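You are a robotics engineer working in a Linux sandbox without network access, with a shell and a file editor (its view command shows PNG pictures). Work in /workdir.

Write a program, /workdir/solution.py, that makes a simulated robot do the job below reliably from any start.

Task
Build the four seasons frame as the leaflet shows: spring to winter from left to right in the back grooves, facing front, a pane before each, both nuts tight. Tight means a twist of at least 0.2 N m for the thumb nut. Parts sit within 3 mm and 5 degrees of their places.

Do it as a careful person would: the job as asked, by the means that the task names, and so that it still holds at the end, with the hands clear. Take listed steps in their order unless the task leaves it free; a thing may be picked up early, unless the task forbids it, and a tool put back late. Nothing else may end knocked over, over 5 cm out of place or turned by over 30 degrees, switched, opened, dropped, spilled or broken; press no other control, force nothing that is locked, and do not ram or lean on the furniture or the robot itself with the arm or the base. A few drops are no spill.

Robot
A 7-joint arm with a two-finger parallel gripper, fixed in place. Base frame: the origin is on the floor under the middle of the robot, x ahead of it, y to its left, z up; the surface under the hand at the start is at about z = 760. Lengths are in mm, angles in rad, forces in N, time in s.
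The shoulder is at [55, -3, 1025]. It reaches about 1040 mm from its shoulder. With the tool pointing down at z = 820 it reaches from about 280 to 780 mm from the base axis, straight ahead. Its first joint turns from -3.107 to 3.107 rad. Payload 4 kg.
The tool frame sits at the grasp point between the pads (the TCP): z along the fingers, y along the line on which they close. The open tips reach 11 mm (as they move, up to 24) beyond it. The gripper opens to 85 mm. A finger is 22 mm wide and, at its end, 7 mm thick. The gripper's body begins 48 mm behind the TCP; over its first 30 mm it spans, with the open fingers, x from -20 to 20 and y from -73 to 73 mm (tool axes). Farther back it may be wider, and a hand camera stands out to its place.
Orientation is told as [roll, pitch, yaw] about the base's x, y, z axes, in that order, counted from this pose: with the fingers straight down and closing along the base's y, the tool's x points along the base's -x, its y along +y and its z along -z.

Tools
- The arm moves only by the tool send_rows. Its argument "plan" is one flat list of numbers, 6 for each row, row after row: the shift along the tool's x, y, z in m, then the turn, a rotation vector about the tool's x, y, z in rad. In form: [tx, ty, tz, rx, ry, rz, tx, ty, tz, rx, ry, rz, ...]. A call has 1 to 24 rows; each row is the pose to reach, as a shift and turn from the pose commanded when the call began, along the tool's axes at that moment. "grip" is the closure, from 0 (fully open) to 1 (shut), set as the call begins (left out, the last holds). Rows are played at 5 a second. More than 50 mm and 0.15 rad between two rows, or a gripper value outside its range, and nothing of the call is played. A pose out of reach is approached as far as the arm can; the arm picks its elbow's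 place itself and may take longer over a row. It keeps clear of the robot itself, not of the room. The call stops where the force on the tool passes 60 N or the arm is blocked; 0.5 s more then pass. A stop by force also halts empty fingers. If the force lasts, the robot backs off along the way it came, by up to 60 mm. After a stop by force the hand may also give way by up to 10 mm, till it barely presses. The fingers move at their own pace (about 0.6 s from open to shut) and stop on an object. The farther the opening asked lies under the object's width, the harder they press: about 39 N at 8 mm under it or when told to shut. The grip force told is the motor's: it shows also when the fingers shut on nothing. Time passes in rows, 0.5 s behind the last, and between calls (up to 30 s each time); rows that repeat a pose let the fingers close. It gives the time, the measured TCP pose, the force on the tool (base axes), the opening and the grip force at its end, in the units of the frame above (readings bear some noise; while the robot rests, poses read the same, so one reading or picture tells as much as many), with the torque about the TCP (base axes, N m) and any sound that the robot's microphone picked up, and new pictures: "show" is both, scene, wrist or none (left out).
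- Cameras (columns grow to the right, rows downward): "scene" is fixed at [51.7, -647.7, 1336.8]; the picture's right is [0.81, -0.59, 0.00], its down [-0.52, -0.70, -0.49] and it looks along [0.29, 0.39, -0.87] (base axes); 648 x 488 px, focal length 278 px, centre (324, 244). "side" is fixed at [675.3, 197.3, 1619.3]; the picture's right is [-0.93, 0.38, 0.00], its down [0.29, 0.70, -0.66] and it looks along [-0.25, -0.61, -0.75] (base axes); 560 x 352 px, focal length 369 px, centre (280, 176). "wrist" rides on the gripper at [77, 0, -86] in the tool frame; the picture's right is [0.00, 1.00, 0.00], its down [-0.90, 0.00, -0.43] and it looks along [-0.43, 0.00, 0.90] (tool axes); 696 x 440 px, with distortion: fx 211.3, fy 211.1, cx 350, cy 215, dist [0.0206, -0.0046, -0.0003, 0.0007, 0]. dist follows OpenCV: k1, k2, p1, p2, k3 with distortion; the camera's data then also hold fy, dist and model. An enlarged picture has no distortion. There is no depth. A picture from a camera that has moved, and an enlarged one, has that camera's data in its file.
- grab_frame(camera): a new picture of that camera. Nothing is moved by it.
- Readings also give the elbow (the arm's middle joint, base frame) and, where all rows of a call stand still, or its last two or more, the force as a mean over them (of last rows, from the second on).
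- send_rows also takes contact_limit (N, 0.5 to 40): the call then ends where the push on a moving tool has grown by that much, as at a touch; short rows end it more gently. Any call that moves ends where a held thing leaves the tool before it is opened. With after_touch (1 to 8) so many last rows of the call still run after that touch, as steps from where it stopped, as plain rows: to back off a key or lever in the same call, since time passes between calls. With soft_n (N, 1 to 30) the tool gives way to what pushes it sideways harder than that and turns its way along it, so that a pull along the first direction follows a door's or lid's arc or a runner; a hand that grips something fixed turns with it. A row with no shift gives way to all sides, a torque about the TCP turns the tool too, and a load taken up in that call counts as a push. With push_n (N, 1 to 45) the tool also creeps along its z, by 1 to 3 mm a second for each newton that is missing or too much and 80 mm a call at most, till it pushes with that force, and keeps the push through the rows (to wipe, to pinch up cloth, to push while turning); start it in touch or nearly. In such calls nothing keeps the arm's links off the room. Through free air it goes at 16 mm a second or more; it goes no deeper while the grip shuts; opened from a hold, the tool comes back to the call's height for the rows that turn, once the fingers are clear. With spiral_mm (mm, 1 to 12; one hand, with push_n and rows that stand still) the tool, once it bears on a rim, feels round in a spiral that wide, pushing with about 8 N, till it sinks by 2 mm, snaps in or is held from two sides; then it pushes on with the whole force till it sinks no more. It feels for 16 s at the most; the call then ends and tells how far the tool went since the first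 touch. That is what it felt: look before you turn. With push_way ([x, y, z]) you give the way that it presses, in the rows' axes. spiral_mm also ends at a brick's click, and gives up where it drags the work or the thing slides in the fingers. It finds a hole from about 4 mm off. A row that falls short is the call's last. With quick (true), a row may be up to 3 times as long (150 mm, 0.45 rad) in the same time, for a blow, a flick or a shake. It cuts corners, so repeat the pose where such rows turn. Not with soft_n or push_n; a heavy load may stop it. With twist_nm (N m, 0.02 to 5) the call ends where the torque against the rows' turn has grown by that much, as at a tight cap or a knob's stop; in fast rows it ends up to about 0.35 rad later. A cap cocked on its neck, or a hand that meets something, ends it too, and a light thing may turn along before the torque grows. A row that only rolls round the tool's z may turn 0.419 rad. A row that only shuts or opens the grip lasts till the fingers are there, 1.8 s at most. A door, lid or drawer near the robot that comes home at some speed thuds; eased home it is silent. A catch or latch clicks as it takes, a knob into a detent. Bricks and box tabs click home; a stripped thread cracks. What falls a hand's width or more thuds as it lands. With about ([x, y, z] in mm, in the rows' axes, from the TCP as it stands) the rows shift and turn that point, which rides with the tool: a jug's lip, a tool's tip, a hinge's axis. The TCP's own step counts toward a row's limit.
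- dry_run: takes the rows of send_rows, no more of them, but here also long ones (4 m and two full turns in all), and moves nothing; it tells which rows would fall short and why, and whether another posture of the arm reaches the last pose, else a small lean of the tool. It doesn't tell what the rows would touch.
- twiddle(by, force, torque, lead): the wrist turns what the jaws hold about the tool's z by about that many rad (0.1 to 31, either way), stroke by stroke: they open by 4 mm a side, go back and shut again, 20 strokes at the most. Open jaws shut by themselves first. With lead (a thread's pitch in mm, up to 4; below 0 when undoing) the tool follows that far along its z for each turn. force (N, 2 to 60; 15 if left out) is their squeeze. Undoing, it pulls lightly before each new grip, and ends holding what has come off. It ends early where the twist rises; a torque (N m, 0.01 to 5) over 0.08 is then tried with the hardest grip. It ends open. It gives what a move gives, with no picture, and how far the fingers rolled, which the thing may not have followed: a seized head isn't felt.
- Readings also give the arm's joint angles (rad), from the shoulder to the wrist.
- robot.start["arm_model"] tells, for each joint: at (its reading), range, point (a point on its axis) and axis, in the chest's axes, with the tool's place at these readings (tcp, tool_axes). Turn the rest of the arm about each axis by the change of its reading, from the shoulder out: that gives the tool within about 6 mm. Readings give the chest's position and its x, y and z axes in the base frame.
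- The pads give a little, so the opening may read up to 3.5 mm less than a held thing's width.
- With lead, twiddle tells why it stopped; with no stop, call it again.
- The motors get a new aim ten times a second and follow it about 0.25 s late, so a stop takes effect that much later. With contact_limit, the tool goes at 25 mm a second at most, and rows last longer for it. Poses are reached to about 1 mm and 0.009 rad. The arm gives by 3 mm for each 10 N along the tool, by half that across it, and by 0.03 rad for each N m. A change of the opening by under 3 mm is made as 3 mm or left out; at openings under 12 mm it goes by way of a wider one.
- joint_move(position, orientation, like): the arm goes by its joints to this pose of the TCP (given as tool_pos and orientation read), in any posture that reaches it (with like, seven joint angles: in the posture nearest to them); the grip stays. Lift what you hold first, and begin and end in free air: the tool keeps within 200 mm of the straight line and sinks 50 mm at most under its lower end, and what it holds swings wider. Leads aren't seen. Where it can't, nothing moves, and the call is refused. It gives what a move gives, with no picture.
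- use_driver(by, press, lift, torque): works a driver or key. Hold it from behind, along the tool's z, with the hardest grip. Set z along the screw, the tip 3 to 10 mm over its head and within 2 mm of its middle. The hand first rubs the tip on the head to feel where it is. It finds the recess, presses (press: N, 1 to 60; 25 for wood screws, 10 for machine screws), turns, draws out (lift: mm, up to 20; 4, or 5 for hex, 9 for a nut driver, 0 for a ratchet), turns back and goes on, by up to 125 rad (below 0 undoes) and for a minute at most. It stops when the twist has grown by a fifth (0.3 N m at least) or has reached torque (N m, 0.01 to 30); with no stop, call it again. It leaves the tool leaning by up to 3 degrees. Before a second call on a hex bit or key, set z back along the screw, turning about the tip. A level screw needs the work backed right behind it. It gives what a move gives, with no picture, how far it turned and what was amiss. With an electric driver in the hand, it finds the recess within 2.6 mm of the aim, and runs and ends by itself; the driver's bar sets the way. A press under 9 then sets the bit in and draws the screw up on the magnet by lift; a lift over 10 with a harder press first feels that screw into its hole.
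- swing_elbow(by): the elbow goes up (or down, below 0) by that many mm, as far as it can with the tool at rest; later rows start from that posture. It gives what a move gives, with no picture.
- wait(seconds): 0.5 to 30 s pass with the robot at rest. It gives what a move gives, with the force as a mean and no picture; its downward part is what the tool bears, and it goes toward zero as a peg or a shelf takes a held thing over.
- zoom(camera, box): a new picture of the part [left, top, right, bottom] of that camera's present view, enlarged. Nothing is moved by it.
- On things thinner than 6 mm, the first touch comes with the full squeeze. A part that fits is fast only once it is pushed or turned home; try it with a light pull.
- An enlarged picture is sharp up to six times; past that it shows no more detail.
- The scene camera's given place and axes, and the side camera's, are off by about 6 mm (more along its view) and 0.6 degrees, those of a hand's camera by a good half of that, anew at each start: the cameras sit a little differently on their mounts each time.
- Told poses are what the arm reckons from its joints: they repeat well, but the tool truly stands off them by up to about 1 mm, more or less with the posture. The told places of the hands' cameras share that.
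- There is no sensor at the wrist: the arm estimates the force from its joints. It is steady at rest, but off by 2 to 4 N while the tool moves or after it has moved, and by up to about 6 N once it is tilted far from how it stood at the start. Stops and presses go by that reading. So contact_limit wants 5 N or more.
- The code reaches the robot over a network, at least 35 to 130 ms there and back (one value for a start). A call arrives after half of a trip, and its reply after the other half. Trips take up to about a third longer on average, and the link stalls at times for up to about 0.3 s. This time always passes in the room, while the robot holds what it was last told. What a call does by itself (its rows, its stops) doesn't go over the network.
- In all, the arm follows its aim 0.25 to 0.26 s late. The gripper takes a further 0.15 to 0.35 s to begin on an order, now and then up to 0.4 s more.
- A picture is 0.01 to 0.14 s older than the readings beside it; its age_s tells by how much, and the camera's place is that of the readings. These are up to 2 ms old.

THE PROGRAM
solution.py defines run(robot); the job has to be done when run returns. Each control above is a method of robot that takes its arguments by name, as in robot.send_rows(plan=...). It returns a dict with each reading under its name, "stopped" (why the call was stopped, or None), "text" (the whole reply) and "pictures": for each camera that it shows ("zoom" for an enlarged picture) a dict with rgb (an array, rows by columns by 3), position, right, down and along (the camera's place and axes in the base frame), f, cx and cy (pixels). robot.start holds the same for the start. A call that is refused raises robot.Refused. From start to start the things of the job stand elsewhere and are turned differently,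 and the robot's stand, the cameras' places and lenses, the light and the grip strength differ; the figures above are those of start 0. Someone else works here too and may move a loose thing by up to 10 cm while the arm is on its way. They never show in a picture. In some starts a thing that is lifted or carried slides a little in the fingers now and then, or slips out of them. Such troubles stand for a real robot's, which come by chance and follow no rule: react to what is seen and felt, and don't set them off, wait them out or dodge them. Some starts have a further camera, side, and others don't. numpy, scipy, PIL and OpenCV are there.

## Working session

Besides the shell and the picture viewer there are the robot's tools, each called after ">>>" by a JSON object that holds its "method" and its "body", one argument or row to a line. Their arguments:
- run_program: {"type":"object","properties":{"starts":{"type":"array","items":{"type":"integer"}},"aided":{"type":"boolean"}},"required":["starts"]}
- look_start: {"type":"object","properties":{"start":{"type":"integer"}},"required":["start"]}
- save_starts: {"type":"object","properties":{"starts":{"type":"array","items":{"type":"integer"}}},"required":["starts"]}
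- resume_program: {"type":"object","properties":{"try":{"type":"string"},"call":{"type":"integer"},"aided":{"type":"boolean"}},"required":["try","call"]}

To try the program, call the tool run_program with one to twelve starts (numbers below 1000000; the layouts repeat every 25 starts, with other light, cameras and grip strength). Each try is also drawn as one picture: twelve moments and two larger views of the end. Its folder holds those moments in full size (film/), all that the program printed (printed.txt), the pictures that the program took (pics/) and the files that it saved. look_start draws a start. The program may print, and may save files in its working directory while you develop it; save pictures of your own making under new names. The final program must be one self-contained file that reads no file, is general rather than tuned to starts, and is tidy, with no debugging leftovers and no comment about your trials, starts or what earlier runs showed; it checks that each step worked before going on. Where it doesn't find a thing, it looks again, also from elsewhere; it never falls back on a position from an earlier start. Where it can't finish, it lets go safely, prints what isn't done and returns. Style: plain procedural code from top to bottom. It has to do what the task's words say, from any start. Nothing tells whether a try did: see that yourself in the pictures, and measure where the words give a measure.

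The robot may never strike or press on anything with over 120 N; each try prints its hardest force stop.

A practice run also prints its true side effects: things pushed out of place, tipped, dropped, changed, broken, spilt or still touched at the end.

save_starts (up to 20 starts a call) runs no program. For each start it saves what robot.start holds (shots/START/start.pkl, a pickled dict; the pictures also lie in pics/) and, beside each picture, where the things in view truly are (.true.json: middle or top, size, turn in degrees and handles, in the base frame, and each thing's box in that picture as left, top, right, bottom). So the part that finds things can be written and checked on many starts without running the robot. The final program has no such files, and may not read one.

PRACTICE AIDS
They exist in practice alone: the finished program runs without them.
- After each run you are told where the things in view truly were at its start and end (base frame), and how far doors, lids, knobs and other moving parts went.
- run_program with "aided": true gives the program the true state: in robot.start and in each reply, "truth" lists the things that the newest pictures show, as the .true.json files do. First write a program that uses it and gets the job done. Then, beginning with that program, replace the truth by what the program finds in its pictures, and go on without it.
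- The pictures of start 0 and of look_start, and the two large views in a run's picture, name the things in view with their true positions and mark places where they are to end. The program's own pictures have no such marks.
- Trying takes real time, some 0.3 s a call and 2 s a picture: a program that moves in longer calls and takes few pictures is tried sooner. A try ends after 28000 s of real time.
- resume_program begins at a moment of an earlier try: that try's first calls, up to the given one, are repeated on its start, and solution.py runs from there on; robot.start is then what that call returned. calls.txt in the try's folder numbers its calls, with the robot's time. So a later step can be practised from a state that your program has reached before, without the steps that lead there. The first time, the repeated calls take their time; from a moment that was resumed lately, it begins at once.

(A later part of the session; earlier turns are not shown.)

>>> {"method": "run_program", "body": {
  "starts": [0,1,2,3,6,12,13,19,103,104,107,108],
  "aided": true
}}

```text
start 0: the program ran to its end; ended at 529 s after 331 calls; force stops 0; side effects: none; picture: runs/023_start0/film.png
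truly, at the start (base frame, mm): frame post middle [259.0, -594.0, 821.0], turned -126.0 degrees; frame post middle [315.0, -634.0, 821.0], turned -126.0 degrees; frame post middle [370.0, -674.0, 821.0], turned -126.0 degrees; spring picture middle [655.0, -279.0, 811.0], turned -137.0 degrees; clear pane middle [636.0, -117.0, 811.0], turned -137.0 degrees; summer picture middle [565.0, -182.0, 811.0], turned -137.0 degrees; clear pane middle [680.0, -165.0, 811.0], turned -137.0 degrees; autumn picture middle [699.0, -327.0, 811.0], turned -137.0 degrees; clear pane middle [725.0, -214.0, 811.0], turned -137.0 degrees; winter picture middle [610.0, -230.0, 811.0], turned -137.0 degrees; clear pane middle [770.0, -262.0, 811.0], turned -137.0 degrees; top rail middle [219.0, -701.0, 781.0], turned -36.0 degrees; thumb nut middle [234.0, -513.0, 771.0], turned -8.0 degrees; thumb nut middle [203.0, -580.0, 774.0], turned 97.0 degrees; frame post board middle [252.0, -656.0, 772.0], turned -126.0 degrees; frame base middle [470.0, -435.0, 824.0], turned -135.0 degrees
truly, at the end (base frame, mm): frame post middle [515.0, -390.0, 817.0], turned -135.0 degrees; frame post middle [470.0, -435.0, 817.0], turned -135.0 degrees; frame post middle [425.0, -480.0, 817.0], turned -135.0 degrees; spring picture middle [655.0, -279.0, 811.0], turned -137.0 degrees; clear pane middle [636.0, -117.0, 811.0], turned -137.0 degrees; summer picture middle [565.0, -182.0, 811.0], turned -137.0 degrees; clear pane middle [680.0, -165.0, 811.0], turned -137.0 degrees; autumn picture middle [699.0, -327.0, 811.0], turned -137.0 degrees; clear pane middle [725.0, -214.0, 811.0], turned -137.0 degrees; winter picture middle [610.0, -230.0, 811.0], turned -137.0 degrees; clear pane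 middle [770.0, -262.0, 811.0], turned -137.0 degrees; top rail middle [470.0, -435.0, 873.0], turned -135.0 degrees; thumb nut middle [390.0, -693.0, 774.0], turned -169.0 degrees; thumb nut middle [478.0, -689.0, 766.0], turned -146.0 degrees; frame base middle [470.0, -435.0, 824.0], turned -135.0 degrees; frame post board middle [251.0, -657.0, 772.0], turned -126.0 degrees
! holds a nut, tilt 0 t 219.4 [135]
! holds a nut, tilt 1 t 271.9 [168]
! holds a nut, tilt 1 t 300.4 [184]
! holds a nut, tilt 0 t 322.3 [200]
! holds a nut, tilt 0 t 343.6 [216]
Setback: the fingers did not get round a thumb nut [230]
Setback: the fingers did not get round a thumb nut [243]
! holds a nut, tilt 1 t 404.0 [259]
! holds a nut, tilt 0 t 470.2 [295]
! holds a nut, tilt 180 t 524.3 [328]
The frame is built and both nuts are tight.

start 1: the program ran to its end; ended at 571 s after 361 calls; force stops 0; side effects: frame nut0 on the floor; picture: runs/023_start1/film.png
truly, at the start (base frame, mm): frame post middle [156.0, -629.0, 821.0], turned -129.0 degrees; frame post middle [209.0, -671.0, 821.0], turned -129.0 degrees; frame post middle [262.0, -714.0, 821.0], turned -129.0 degrees; spring picture middle [563.0, -344.0, 811.0], turned -136.0 degrees; clear pane middle [542.0, -182.0, 811.0], turned -136.0 degrees; summer picture middle [472.0, -249.0, 811.0], turned -136.0 degrees; clear pane middle [587.0, -230.0, 811.0], turned -136.0 degrees; autumn picture middle [609.0, -392.0, 811.0], turned -136.0 degrees; clear pane middle [633.0, -278.0, 811.0], turned -136.0 degrees; winter picture middle [518.0, -296.0, 811.0], turned -136.0 degrees; clear pane middle [678.0, -326.0, 811.0], turned -136.0 degrees; top rail middle [111.0, -733.0, 781.0], turned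 -39.0 degrees; thumb nut middle [105.0, -568.0, 774.0], turned -129.0 degrees; thumb nut middle [66.0, -617.0, 774.0], turned -129.0 degrees; frame post board middle [145.0, -690.0, 772.0], turned -129.0 degrees; frame base middle [364.0, -470.0, 824.0], turned -135.0 degrees
truly, at the end (base frame, mm): frame post middle [409.0, -425.0, 817.0], turned -135.0 degrees; frame post middle [364.0, -470.0, 817.0], turned -135.0 degrees; frame post middle [319.0, -515.0, 817.0], turned -135.0 degrees; spring picture middle [563.0, -344.0, 811.0], turned -136.0 degrees; clear pane middle [542.0, -182.0, 811.0], turned -136.0 degrees; summer picture middle [472.0, -249.0, 811.0], turned -136.0 degrees; clear pane middle [587.0, -230.0, 811.0], turned -136.0 degrees; autumn picture middle [609.0, -392.0, 811.0], turned -136.0 degrees; clear pane middle [633.0, -278.0, 811.0], turned -136.0 degrees; winter picture middle [518.0, -296.0, 811.0], turned -136.0 degrees; clear pane middle [678.0, -326.0, 811.0], turned -136.0 degrees; top rail middle [365.0, -470.0, 873.0], turned -135.0 degrees; thumb nut middle [826.0, -157.0, 12.0], turned -146.0 degrees; thumb nut middle [466.0, -875.0, 772.0], turned 103.0 degrees; frame post board middle [145.0, -690.0, 772.0], turned -129.0 degrees; frame base middle [364.0, -470.0, 824.0], turned -135.0 degrees
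! holds a nut, tilt 0 t 172.4 [116]
! holds a nut, tilt 0 t 194.0 [132]
! holds a nut, tilt 0 t 214.0 [148]
! holds a nut, tilt 0 t 236.3 [164]
! holds a nut, tilt 0 t 257.4 [180]
! holds a nut, tilt 0 t 316.7 [214]
! holds a nut, tilt 1 t 338.2 [230]
! holds a nut, tilt 0 t 358.7 [246]
! holds a nut, tilt 0 t 405.8 [279]
! holds a nut, tilt 0 t 465.8 [313]
Setback: a thumb nut was not found [361]
The frame is built and both nuts are tight.

start 2: the program ran to its end; ended at 404 s after 271 calls; force stops 0; side effects: none; picture: runs/023_start2/film.png
truly, at the start (base frame, mm): frame post middle [286.0, -457.0, 821.0], turned -139.0 degrees; frame post middle [330.0, -509.0, 821.0], turned -139.0 degrees; frame post middle [374.0, -561.0, 821.0], turned -139.0 degrees; spring picture middle [653.0, -133.0, 811.0], turned -132.0 degrees; clear pane middle [620.0, 27.0, 811.0], turned -132.0 degrees; summer picture middle [555.0, -45.0, 811.0], turned -132.0 degrees; clear pane middle [669.0, -18.0, 811.0], turned -132.0 degrees; autumn picture middle [702.0, -178.0, 811.0], turned -132.0 degrees; clear pane middle [718.0, -62.0, 811.0], turned -132.0 degrees; winter picture middle [604.0, -89.0, 811.0], turned -132.0 degrees; clear pane middle [766.0, -107.0, 811.0], turned -132.0 degrees; top rail middle [222.0, -552.0, 781.0], turned -49.0 degrees; thumb nut middle [235.0, -406.0, 774.0], turned -17.0 degrees; thumb nut middle [199.0, -429.0, 774.0], turned -139.0 degrees; frame post board middle [263.0, -516.0, 772.0], turned -139.0 degrees; frame base middle [470.0, -293.0, 824.0], turned -135.0 degrees
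truly, at the end (base frame, mm): frame post middle [515.0, -248.0, 817.0], turned -135.0 degrees; frame post middle [470.0, -293.0, 817.0], turned -135.0 degrees; frame post middle [425.0, -338.0, 817.0], turned -135.0 degrees; spring picture middle [653.0, -133.0, 811.0], turned -132.0 degrees; clear pane middle [620.0, 27.0, 811.0], turned -132.0 degrees; summer picture middle [555.0, -45.0, 811.0], turned -132.0 degrees; clear pane middle [669.0, -18.0, 811.0], turned -132.0 degrees; autumn picture middle [702.0, -178.0, 811.0], turned -132.0 degrees; clear pane middle [718.0, -62.0, 811.0], turned -132.0 degrees; winter picture middle [604.0, -89.0, 811.0], turned -132.0 degrees; clear pane middle [766.0, -107.0, 811.0], turned -132.0 degrees; top rail middle [471.0, -293.0, 873.0], turned -135.0 degrees; thumb nut middle [319.0, -447.0, 774.0], turned 6.0 degrees; thumb nut middle [254.0, -374.0, 774.0], turned 43.0 degrees; frame post board middle [263.0, -516.0, 772.0], turned -139.0 degrees; frame base middle [470.0, -294.0, 824.0], turned -135.0 degrees
! holds a nut, tilt 0 t 169.7 [115]
! holds a nut, tilt 1 t 190.6 [131]
Setback: the fingers did not get round a thumb nut [145]
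! holds a nut, tilt 0 t 228.8 [161]
Setback: the fingers did not get round a thumb nut [174]
Setback: the fingers did not get round a thumb nut [187]
Setback: the fingers did not get round a thumb nut [200]
Setback: the fingers did not get round a thumb nut [213]
Setback: the fingers did not get round a thumb nut [226]
Setback: the fingers did not get round a thumb nut [239]
Setback: the fingers did not get round a thumb nut [252]
! holds a nut, tilt 1 t 399.6 [268]
The frame is built and both nuts are tight.

start 3: the program ran to its end; ended at 543 s after 321 calls; force stops 1, the hardest at 73 N; side effects: frame nut0 on the floor; picture: runs/023_start3/film.png
truly, at the start (base frame, mm): frame post middle [306.0, -555.0, 821.0], turned -123.0 degrees; frame post middle [363.0, -592.0, 821.0], turned -123.0 degrees; frame post middle [421.0, -628.0, 821.0], turned -123.0 degrees; spring picture middle [671.0, -255.0, 811.0], turned -136.0 degrees; clear pane middle [647.0, -94.0, 811.0], turned -136.0 degrees; summer picture middle [578.0, -161.0, 811.0], turned -136.0 degrees; clear pane middle [693.0, -141.0, 811.0], turned -136.0 degrees; autumn picture middle [717.0, -302.0, 811.0], turned -136.0 degrees; clear pane middle [739.0, -188.0, 811.0], turned -136.0 degrees; winter picture middle [624.0, -208.0, 811.0], turned -136.0 degrees; clear pane middle [785.0, -235.0, 811.0], turned -136.0 degrees; top rail middle [272.0, -664.0, 781.0], turned -33.0 degrees; thumb nut middle [248.0, -501.0, 774.0], turned -123.0 degrees; thumb nut middle [215.0, -553.0, 774.0], turned -123.0 degrees; frame post board middle [302.0, -618.0, 772.0], turned -123.0 degrees
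truly, at the end (base frame, mm): frame post middle [551.0, -358.0, 817.0], turned -133.0 degrees; frame post middle [507.0, -404.0, 817.0], turned -133.0 degrees; frame post middle [464.0, -450.0, 817.0], turned -132.0 degrees; spring picture middle [671.0, -255.0, 811.0], turned -136.0 degrees; clear pane middle [647.0, -94.0, 811.0], turned -136.0 degrees; summer picture middle [578.0, -161.0, 811.0], turned -136.0 degrees; clear pane middle [693.0, -141.0, 811.0], turned -136.0 degrees; autumn picture middle [717.0, -302.0, 811.0], turned -136.0 degrees; clear pane middle [739.0, -188.0, 811.0], turned -136.0 degrees; winter picture middle [624.0, -208.0, 811.0], turned -136.0 degrees; clear pane middle [785.0, -235.0, 811.0], turned -136.0 degrees; top rail middle [525.0, -418.0, 871.0], turned -123.0 degrees; thumb nut middle [-798.0, -207.0, 21.0], turned 165.0 degrees; thumb nut middle [293.0, -471.0, 766.0], turned 80.0 degrees; frame base middle [508.0, -404.0, 824.0], turned -133.0 degrees; frame post board middle [302.0, -618.0, 772.0], turned -123.0 degrees
! holds a nut, tilt 0 t 175.9 [116]
! holds a nut, tilt 0 t 197.4 [132]
! holds a nut, tilt 1 t 255.1 [165]
! holds a nut, tilt 0 t 288.8 [190]
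! holds a nut, tilt 0 t 310.8 [206]
Setback: the arm was stopped on its way [217]
Setback: the fingers did not get round a thumb nut [230]
! holds a nut, tilt 0 t 433.9 [264]
! holds a nut, tilt 0 t 537.9 [318]
The frame is built and both nuts are tight.

start 6: the program ran to its end; ended at 529 s after 287 calls; force stops 0; side effects: none; picture: runs/023_start6/film.png
truly, at the start (base frame, mm): frame post middle [273.0, -546.0, 821.0], turned -133.0 degrees; frame post middle [323.0, -593.0, 821.0], turned -133.0 degrees; frame post middle [372.0, -639.0, 821.0], turned -133.0 degrees; spring picture middle [631.0, -265.0, 811.0], turned -132.0 degrees; clear pane middle [598.0, -105.0, 811.0], turned -132.0 degrees; summer picture middle [533.0, -176.0, 811.0], turned -132.0 degrees; clear pane middle [647.0, -149.0, 811.0], turned -132.0 degrees; autumn picture middle [679.0, -309.0, 811.0], turned -132.0 degrees; clear pane middle [696.0, -194.0, 811.0], turned -132.0 degrees; winter picture middle [582.0, -220.0, 811.0], turned -132.0 degrees; clear pane middle [744.0, -238.0, 811.0], turned -132.0 degrees; top rail middle [219.0, -646.0, 781.0], turned -43.0 degrees; thumb nut middle [240.0, -444.0, 772.0], turned 150.0 degrees; thumb nut middle [169.0, -512.0, 774.0], turned -167.0 degrees; picture board middle [640.0, -208.0, 772.0], turned -132.0 degrees; frame base middle [435.0, -400.0, 824.0], turned -135.0 degrees
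truly, at the end (base frame, mm): frame post middle [480.0, -354.0, 817.0], turned -135.0 degrees; frame post middle [435.0, -400.0, 817.0], turned -135.0 degrees; frame post middle [390.0, -444.0, 817.0], turned -135.0 degrees; spring picture middle [631.0, -265.0, 811.0], turned -132.0 degrees; clear pane middle [598.0, -105.0, 811.0], turned -132.0 degrees; summer picture middle [533.0, -176.0, 811.0], turned -132.0 degrees; clear pane middle [647.0, -149.0, 811.0], turned -132.0 degrees; autumn picture middle [679.0, -309.0, 811.0], turned -132.0 degrees; clear pane middle [696.0, -194.0, 811.0], turned -132.0 degrees; winter picture middle [582.0, -220.0, 811.0], turned -132.0 degrees; clear pane middle [744.0, -238.0, 811.0], turned -132.0 degrees; top rail middle [435.0, -400.0, 873.0], turned -135.0 degrees; thumb nut middle [327.0, -522.0, 768.0], turned 97.0 degrees; thumb nut middle [311.0, -464.0, 772.0], turned -136.0 degrees; frame post board middle [257.0, -606.0, 772.0], turned -133.0 degrees; frame base middle [435.0, -400.0, 824.0], turned -135.0 degrees
! holds a nut, tilt 0 t 174.8 [120]
! holds a nut, tilt 0 t 195.0 [136]
! holds a nut, tilt 0 t 257.1 [170]
Setback: a thumb nut could not be gripped [227]
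Setback: a thumb nut could not be gripped [284]
The frame is built and both nuts are tight.

start 12: the program ran to its end; ended at 562 s after 350 calls; force stops 0; side effects: none; picture: runs/023_start12/film.png
truly, at the start (base frame, mm): frame post middle [255.0, -630.0, 821.0], turned -139.0 degrees; frame post middle [300.0, -681.0, 821.0], turned -139.0 degrees; frame post middle [345.0, -732.0, 821.0], turned -139.0 degrees; spring picture middle [602.0, -319.0, 811.0], turned -141.0 degrees; clear pane middle [593.0, -156.0, 811.0], turned -141.0 degrees; summer picture middle [519.0, -217.0, 811.0], turned -141.0 degrees; clear pane middle [635.0, -207.0, 811.0], turned -141.0 degrees; autumn picture middle [644.0, -370.0, 811.0], turned -141.0 degrees; clear pane middle [677.0, -258.0, 811.0], turned -141.0 degrees; winter picture middle [560.0, -268.0, 811.0], turned -141.0 degrees; clear pane middle [718.0, -310.0, 811.0], turned -141.0 degrees; top rail middle [192.0, -726.0, 781.0], turned -49.0 degrees; thumb nut middle [250.0, -529.0, 766.0], turned 140.0 degrees; thumb nut middle [210.0, -606.0, 774.0], turned 28.0 degrees; frame base middle [435.0, -470.0, 824.0], turned -135.0 degrees; frame post board middle [233.0, -689.0, 772.0], turned -139.0 degrees
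truly, at the end (base frame, mm): frame post middle [480.0, -425.0, 817.0], turned -135.0 degrees; frame post middle [435.0, -470.0, 817.0], turned -135.0 degrees; frame post middle [390.0, -515.0, 817.0], turned -135.0 degrees; spring picture middle [602.0, -319.0, 811.0], turned -141.0 degrees; clear pane middle [593.0, -156.0, 811.0], turned -141.0 degrees; summer picture middle [519.0, -217.0, 811.0], turned -141.0 degrees; clear pane middle [635.0, -207.0, 811.0], turned -141.0 degrees; autumn picture middle [644.0, -370.0, 811.0], turned -141.0 degrees; clear pane middle [677.0, -258.0, 811.0], turned -141.0 degrees; winter picture middle [560.0, -268.0, 811.0], turned -141.0 degrees; clear pane middle [718.0, -310.0, 811.0], turned -141.0 degrees; top rail middle [436.0, -470.0, 873.0], turned -135.0 degrees; thumb nut middle [335.0, -606.0, 766.0], turned -75.0 degrees; thumb nut middle [327.0, -358.0, 772.0], turned -107.0 degrees; frame post board middle [234.0, -689.0, 772.0], turned -139.0 degrees; frame base middle [435.0, -470.0, 824.0], turned -135.0 degrees
! holds a nut, tilt 0 t 179.9 [118]
! holds a nut, tilt 0 t 228.6 [151]
Setback: a nut slipped out of the fingers [152]
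! holds a nut, tilt 0 t 255.1 [168]
! holds a nut, tilt 0 t 275.2 [184]
! holds a nut, tilt 179 t 338.0 [217]
! holds a nut, tilt 179 t 400.2 [250]
Setback: a nut slipped out of the fingers [278]
! holds a nut, tilt 0 t 480.6 [297]
! holds a nut, tilt 0 t 502.2 [313]
! holds a nut, tilt 0 t 557.5 [347]
The frame is built and both nuts are tight.

start 13: the program ran to its end; ended at 437 s after 256 calls; force stops 0; side effects: none; picture: runs/023_start13/film.png
truly, at the start (base frame, mm): frame post middle [255.0, -639.0, 821.0], turned -127.0 degrees; frame post middle [310.0, -680.0, 821.0], turned -127.0 degrees; frame post middle [364.0, -721.0, 821.0], turned -127.0 degrees; spring picture middle [611.0, -327.0, 811.0], turned -137.0 degrees; clear pane middle [592.0, -165.0, 811.0], turned -137.0 degrees; summer picture middle [521.0, -231.0, 811.0], turned -137.0 degrees; clear pane middle [637.0, -214.0, 811.0], turned -137.0 degrees; autumn picture middle [656.0, -376.0, 811.0], turned -137.0 degrees; clear pane middle [681.0, -262.0, 811.0], turned -137.0 degrees; winter picture middle [566.0, -279.0, 811.0], turned -137.0 degrees; clear pane middle [726.0, -310.0, 811.0], turned -137.0 degrees; top rail middle [213.0, -744.0, 781.0], turned -37.0 degrees; thumb nut middle [202.0, -580.0, 774.0], turned -127.0 degrees; thumb nut middle [183.0, -619.0, 774.0], turned 32.0 degrees; frame post board middle [246.0, -701.0, 772.0], turned -127.0 degrees
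truly, at the end (base frame, mm): frame post middle [479.0, -426.0, 817.0], turned -135.0 degrees; frame post middle [434.0, -470.0, 817.0], turned -135.0 degrees; frame post middle [390.0, -515.0, 817.0], turned -135.0 degrees; spring picture middle [611.0, -327.0, 811.0], turned -137.0 degrees; clear pane middle [592.0, -165.0, 811.0], turned -137.0 degrees; summer picture middle [521.0, -231.0, 811.0], turned -137.0 degrees; clear pane middle [637.0, -214.0, 811.0], turned -137.0 degrees; autumn picture middle [656.0, -376.0, 811.0], turned -137.0 degrees; clear pane middle [681.0, -262.0, 811.0], turned -137.0 degrees; winter picture middle [566.0, -279.0, 811.0], turned -137.0 degrees; clear pane middle [726.0, -310.0, 811.0], turned -137.0 degrees; top rail middle [435.0, -470.0, 873.0], turned -135.0 degrees; thumb nut middle [202.0, -580.0, 774.0], turned -127.0 degrees; thumb nut middle [314.0, -602.0, 766.0], turned -25.0 degrees; frame post board middle [246.0, -701.0, 772.0], turned -127.0 degrees; frame base middle [435.0, -470.0, 824.0], turned -135.0 degrees
! holds a nut, tilt 0 t 173.8 [117]
Setback: the fingers did not get round a thumb nut [130]
Setback: the fingers did not get round a thumb nut [143]
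Setback: the fingers did not get round a thumb nut [156]
Setback: the fingers did not get round a thumb nut [170]
Setback: the arm did not reach its pose [175]
Setback: the fingers did not get round a thumb nut [188]
Setback: the fingers did not get round a thumb nut [201]
Setback: the fingers did not get round a thumb nut [214]
Setback: the fingers did not get round a thumb nut [227]
Setback: the fingers did not get round a thumb nut [240]
Setback: the fingers did not get round a thumb nut [253]
The frame is built and both nuts are tight.

start 19: the program ran to its end; ended at 621 s after 349 calls; force stops 0; side effects: none; picture: runs/023_start19/film.png
truly, at the start (base frame, mm): frame post middle [315.0, -580.0, 821.0], turned -124.0 degrees; frame post middle [372.0, -618.0, 821.0], turned -124.0 degrees; frame post middle [428.0, -656.0, 821.0], turned -124.0 degrees; spring picture middle [670.0, -248.0, 811.0], turned -139.0 degrees; clear pane middle [655.0, -86.0, 811.0], turned -139.0 degrees; summer picture middle [583.0, -149.0, 811.0], turned -139.0 degrees; clear pane middle [699.0, -135.0, 811.0], turned -139.0 degrees; autumn picture middle [713.0, -298.0, 811.0], turned -139.0 degrees; clear pane middle [742.0, -185.0, 811.0], turned -139.0 degrees; winter picture middle [626.0, -199.0, 811.0], turned -139.0 degrees; clear pane middle [785.0, -235.0, 811.0], turned -139.0 degrees; top rail middle [279.0, -688.0, 781.0], turned -34.0 degrees; thumb nut middle [266.0, -429.0, 766.0], turned 68.0 degrees; thumb nut middle [224.0, -576.0, 774.0], turned -124.0 degrees; picture board middle [685.0, -193.0, 772.0], turned -139.0 degrees
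truly, at the end (base frame, mm): frame post middle [550.0, -354.0, 817.0], turned -135.0 degrees; frame post middle [506.0, -399.0, 817.0], turned -135.0 degrees; frame post middle [461.0, -444.0, 817.0], turned -135.0 degrees; spring picture middle [670.0, -248.0, 811.0], turned -139.0 degrees; clear pane middle [655.0, -86.0, 811.0], turned -139.0 degrees; summer picture middle [583.0, -149.0, 811.0], turned -139.0 degrees; clear pane middle [699.0, -135.0, 811.0], turned -139.0 degrees; autumn picture middle [713.0, -298.0, 811.0], turned -139.0 degrees; clear pane middle [742.0, -185.0, 811.0], turned -139.0 degrees; winter picture middle [626.0, -199.0, 811.0], turned -139.0 degrees; clear pane middle [785.0, -235.0, 811.0], turned -139.0 degrees; top rail middle [505.0, -399.0, 873.0], turned -135.0 degrees; thumb nut middle [357.0, -493.0, 766.0], turned 94.0 degrees; thumb nut middle [166.0, -62.0, 58.0], turned -67.0 degrees; frame post board middle [310.0, -643.0, 772.0], turned -124.0 degrees; frame base middle [506.0, -400.0, 824.0], turned -135.0 degrees
! holds a nut, tilt 0 t 206.8 [123]
! holds a nut, tilt 0 t 229.4 [139]
! holds a nut, tilt 0 t 368.6 [203]
! holds a nut, tilt 0 t 422.6 [237]
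! holds a nut, tilt 1 t 472.5 [270]
! holds a nut, tilt 180 t 513.0 [292]
! holds a nut, tilt 0 t 616.1 [346]
The frame is built and both nuts are tight.

start 103: the program ran to its end; ended at 532 s after 298 calls; force stops 0; side effects: none; picture: runs/023_start103/film.png
truly, at the start (base frame, mm): frame post middle [306.0, -555.0, 821.0], turned -123.0 degrees; frame post middle [363.0, -592.0, 821.0], turned -123.0 degrees; frame post middle [421.0, -628.0, 821.0], turned -123.0 degrees; spring picture middle [671.0, -255.0, 811.0], turned -136.0 degrees; clear pane middle [647.0, -94.0, 811.0], turned -136.0 degrees; summer picture middle [578.0, -161.0, 811.0], turned -136.0 degrees; clear pane middle [693.0, -141.0, 811.0], turned -136.0 degrees; autumn picture middle [717.0, -302.0, 811.0], turned -136.0 degrees; clear pane middle [739.0, -188.0, 811.0], turned -136.0 degrees; winter picture middle [624.0, -208.0, 811.0], turned -136.0 degrees; clear pane middle [785.0, -235.0, 811.0], turned -136.0 degrees; top rail middle [272.0, -664.0, 781.0], turned -33.0 degrees; thumb nut middle [248.0, -501.0, 774.0], turned -123.0 degrees; thumb nut middle [215.0, -553.0, 774.0], turned -123.0 degrees
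truly, at the end (base frame, mm): frame post middle [550.0, -354.0, 817.0], turned -135.0 degrees; frame post middle [505.0, -400.0, 817.0], turned -135.0 degrees; frame post middle [460.0, -444.0, 817.0], turned -135.0 degrees; spring picture middle [671.0, -255.0, 811.0], turned -136.0 degrees; clear pane middle [647.0, -94.0, 811.0], turned -136.0 degrees; summer picture middle [578.0, -161.0, 811.0], turned -136.0 degrees; clear pane middle [693.0, -141.0, 811.0], turned -136.0 degrees; autumn picture middle [717.0, -302.0, 811.0], turned -136.0 degrees; clear pane middle [739.0, -188.0, 811.0], turned -136.0 degrees; winter picture middle [624.0, -208.0, 811.0], turned -136.0 degrees; clear pane middle [785.0, -235.0, 811.0], turned -136.0 degrees; top rail middle [506.0, -399.0, 873.0], turned -135.0 degrees; thumb nut middle [248.0, -501.0, 774.0], turned -123.0 degrees; thumb nut middle [362.0, -452.0, 766.0], turned -105.0 degrees; frame base middle [506.0, -400.0, 824.0], turned -135.0 degrees; frame post board middle [302.0, -618.0, 772.0], turned -123.0 degrees
! holds a nut, tilt 0 t 227.7 [141]
! holds a nut, tilt 0 t 255.5 [157]
! holds a nut, tilt 0 t 311.6 [190]
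! holds a nut, tilt 0 t 372.2 [223]
Setback: the fingers did not get round a thumb nut [237]
Setback: the fingers did not get round a thumb nut [252]
Setback: the fingers did not get round a thumb nut [266]
Setback: the fingers did not get round a thumb nut [280]
Setback: the fingers did not get round a thumb nut [295]
The frame is built and both nuts are tight.

start 104: the program ran to its end; ended at 572 s after 319 calls; force stops 0; side effects: none; picture: runs/023_start104/film.png
truly, at the start (base frame, mm): frame post middle [179.0, -606.0, 821.0], turned -132.0 degrees; frame post middle [230.0, -651.0, 821.0], turned -132.0 degrees; frame post middle [280.0, -697.0, 821.0], turned -132.0 degrees; spring picture middle [551.0, -327.0, 811.0], turned -128.0 degrees; clear pane middle [506.0, -171.0, 811.0], turned -128.0 degrees; summer picture middle [447.0, -246.0, 811.0], turned -128.0 degrees; clear pane middle [558.0, -211.0, 811.0], turned -128.0 degrees; autumn picture middle [603.0, -368.0, 811.0], turned -128.0 degrees; clear pane middle [610.0, -252.0, 811.0], turned -128.0 degrees; winter picture middle [499.0, -287.0, 811.0], turned -128.0 degrees; clear pane middle [662.0, -292.0, 811.0], turned -128.0 degrees; top rail middle [128.0, -708.0, 781.0], turned -42.0 degrees; thumb nut middle [152.0, -539.0, 774.0], turned 10.0 degrees; thumb nut middle [90.0, -589.0, 774.0], turned -132.0 degrees; picture board middle [556.0, -270.0, 772.0], turned -128.0 degrees
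truly, at the end (base frame, mm): frame post middle [409.0, -425.0, 817.0], turned -135.0 degrees; frame post middle [364.0, -470.0, 817.0], turned -135.0 degrees; frame post middle [319.0, -515.0, 817.0], turned -135.0 degrees; spring picture middle [551.0, -327.0, 811.0], turned -128.0 degrees; clear pane middle [506.0, -171.0, 811.0], turned -128.0 degrees; summer picture middle [447.0, -246.0, 811.0], turned -128.0 degrees; clear pane middle [558.0, -211.0, 811.0], turned -128.0 degrees; autumn picture middle [603.0, -368.0, 811.0], turned -128.0 degrees; clear pane middle [610.0, -252.0, 811.0], turned -128.0 degrees; winter picture middle [499.0, -287.0, 811.0], turned -128.0 degrees; clear pane middle [662.0, -292.0, 811.0], turned -128.0 degrees; top rail middle [365.0, -470.0, 873.0], turned -135.0 degrees; thumb nut middle [152.0, -539.0, 774.0], turned 10.0 degrees; thumb nut middle [220.0, -571.0, 768.0], turned -31.0 degrees; frame post board middle [165.0, -667.0, 772.0], turned -132.0 degrees; frame base middle [364.0, -470.0, 824.0], turned -135.0 degrees
! holds a nut, tilt 0 t 188.9 [121]
! holds a nut, tilt 0 t 209.7 [137]
! holds a nut, tilt 180 t 268.3 [170]
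! holds a nut, tilt 180 t 289.8 [186]
! holds a nut, tilt 0 t 311.2 [202]
Setback: a thumb nut could not be gripped [259]
Setback: a thumb nut could not be gripped [316]
The frame is built and both nuts are tight.

start 107: the program ran to its end; ended at 528 s after 295 calls; force stops 6, the hardest at 94 N; side effects: none; picture: runs/023_start107/film.png
truly, at the start (base frame, mm): frame post middle [263.0, -482.0, 821.0], turned -141.0 degrees; frame post middle [306.0, -535.0, 821.0], turned -141.0 degrees; frame post middle [349.0, -588.0, 821.0], turned -141.0 degrees; spring picture middle [617.0, -180.0, 811.0], turned -142.0 degrees; clear pane middle [611.0, -17.0, 811.0], turned -142.0 degrees; summer picture middle [535.0, -76.0, 811.0], turned -142.0 degrees; clear pane middle [652.0, -68.0, 811.0], turned -142.0 degrees; autumn picture middle [659.0, -231.0, 811.0], turned -142.0 degrees; clear pane middle [693.0, -120.0, 811.0], turned -142.0 degrees; winter picture middle [576.0, -128.0, 811.0], turned -142.0 degrees; clear pane middle [734.0, -172.0, 811.0], turned -142.0 degrees; top rail middle [197.0, -575.0, 781.0], turned -51.0 degrees; thumb nut middle [247.0, -396.0, 774.0], turned 62.0 degrees; thumb nut middle [178.0, -451.0, 774.0], turned -141.0 degrees; picture board middle [635.0, -125.0, 772.0], turned -142.0 degrees; frame base middle [435.0, -329.0, 824.0], turned -135.0 degrees
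truly, at the end (base frame, mm): frame post middle [458.0, -309.0, 817.0], turned -131.0 degrees; frame post middle [416.0, -357.0, 817.0], turned -131.0 degrees; frame post middle [375.0, -405.0, 817.0], turned -131.0 degrees; spring picture middle [617.0, -180.0, 811.0], turned -142.0 degrees; clear pane middle [611.0, -17.0, 811.0], turned -142.0 degrees; summer picture middle [535.0, -76.0, 811.0], turned -142.0 degrees; clear pane middle [652.0, -68.0, 811.0], turned -142.0 degrees; autumn picture middle [659.0, -231.0, 811.0], turned -142.0 degrees; clear pane middle [693.0, -120.0, 811.0], turned -142.0 degrees; winter picture middle [576.0, -128.0, 811.0], turned -142.0 degrees; clear pane middle [734.0, -172.0, 811.0], turned -142.0 degrees; top rail middle [496.0, -386.0, 851.0], turned -92.0 degrees; thumb nut middle [247.0, -396.0, 774.0], turned 62.0 degrees; thumb nut middle [286.0, -390.0, 772.0], turned -45.0 degrees; frame base middle [416.0, -357.0, 824.0], turned -131.0 degrees; frame post board middle [240.0, -540.0, 772.0], turned -141.0 degrees
! holds a nut, tilt 0 t 177.2 [121]
! holds a nut, tilt 0 t 233.2 [154]
! holds a nut, tilt 0 t 253.3 [170]
! holds a nut, tilt 1 t 333.8 [213]
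Setback: the arm was stopped on its way [224]
Setback: the arm was stopped on its way [235]
Setback: the arm was stopped on its way [246]
Setback: the arm was stopped on its way [257]
Setback: the arm was stopped on its way [268]
Setback: the arm was stopped on its way [279]
Setback: the fingers did not get round a thumb nut [292]
The frame is built and both nuts are tight.

start 108: the program ran to its end; ended at 525 s after 333 calls; force stops 0; side effects: none; picture: runs/023_start108/film.png
truly, at the start (base frame, mm): frame post middle [199.0, -544.0, 821.0], turned -139.0 degrees; frame post middle [245.0, -595.0, 821.0], turned -139.0 degrees; frame post middle [290.0, -646.0, 821.0], turned -139.0 degrees; spring picture middle [550.0, -255.0, 811.0], turned -130.0 degrees; clear pane middle [510.0, -97.0, 811.0], turned -130.0 degrees; summer picture middle [448.0, -171.0, 811.0], turned -130.0 degrees; clear pane middle [560.0, -139.0, 811.0], turned -130.0 degrees; autumn picture middle [600.0, -297.0, 811.0], turned -130.0 degrees; clear pane middle [611.0, -181.0, 811.0], turned -130.0 degrees; winter picture middle [499.0, -213.0, 811.0], turned -130.0 degrees; clear pane middle [662.0, -224.0, 811.0], turned -130.0 degrees; top rail middle [137.0, -640.0, 781.0], turned -49.0 degrees; thumb nut middle [159.0, -476.0, 774.0], turned -139.0 degrees; thumb nut middle [113.0, -517.0, 774.0], turned -139.0 degrees; picture board middle [556.0, -198.0, 772.0], turned -130.0 degrees; frame base middle [364.0, -400.0, 824.0], turned -135.0 degrees
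truly, at the end (base frame, mm): frame post middle [409.0, -355.0, 817.0], turned -135.0 degrees; frame post middle [364.0, -400.0, 817.0], turned -135.0 degrees; frame post middle [319.0, -444.0, 817.0], turned -135.0 degrees; spring picture middle [550.0, -255.0, 811.0], turned -130.0 degrees; clear pane middle [510.0, -97.0, 811.0], turned -130.0 degrees; summer picture middle [448.0, -171.0, 811.0], turned -130.0 degrees; clear pane middle [560.0, -139.0, 811.0], turned -130.0 degrees; autumn picture middle [600.0, -297.0, 811.0], turned -130.0 degrees; clear pane middle [611.0, -181.0, 811.0], turned -130.0 degrees; winter picture middle [499.0, -213.0, 811.0], turned -130.0 degrees; clear pane middle [662.0, -224.0, 811.0], turned -130.0 degrees; top rail middle [365.0, -399.0, 873.0], turned -135.0 degrees; thumb nut middle [160.0, -475.0, 774.0], turned -139.0 degrees; thumb nut middle [252.0, -571.0, 781.0], turned -21.0 degrees; frame post board middle [179.0, -603.0, 772.0], turned -139.0 degrees; frame base middle [364.0, -400.0, 824.0], turned -135.0 degrees
! holds a nut, tilt 0 t 172.4 [119]
! holds a nut, tilt 0 t 225.5 [152]
! holds a nut, tilt 0 t 272.7 [185]
! holds a nut, tilt 0 t 326.1 [218]
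! holds a nut, tilt 180 t 352.5 [234]
! holds a nut, tilt 180 t 377.3 [250]
! holds a nut, tilt 180 t 432.3 [283]
! holds a nut, tilt 180 t 493.3 [316]
Setback: the fingers did not get round a thumb nut [330]
The frame is built and both nuts are tight.
```

```bash
cd /workdir && ls dev && wc -l dev/p*.py
```

```text
base.py
bases.json
build.sh
dbg.py
dd.py
drops.py
e1.py
e2.py
e3.py
e4.py
ed.py
hook.py
lg.py
mont.py
noscrew.py
off.py
p0_head.py
p1_vision.py
p1b_search.py
p2_motion.py
p3_find.py
p4_old.txt
p4_take.py
p5_job.py
resume.py
scan.py
summ.sh
t1.py
t10.py
t2.py
t3.py
t4.py
t5.py
t6.py
t7.py
t8.py
t9.py
vis0.py
x1.py
x2.py
x3.py
x4.py
x_nd.py
x_nut.py
   57 dev/p0_head.py
  410 dev/p1_vision.py
  108 dev/p1b_search.py
  238 dev/p2_motion.py
  413 dev/p3_find.py
  359 dev/p4_take.py
  300 dev/p5_job.py
 1885 total
```

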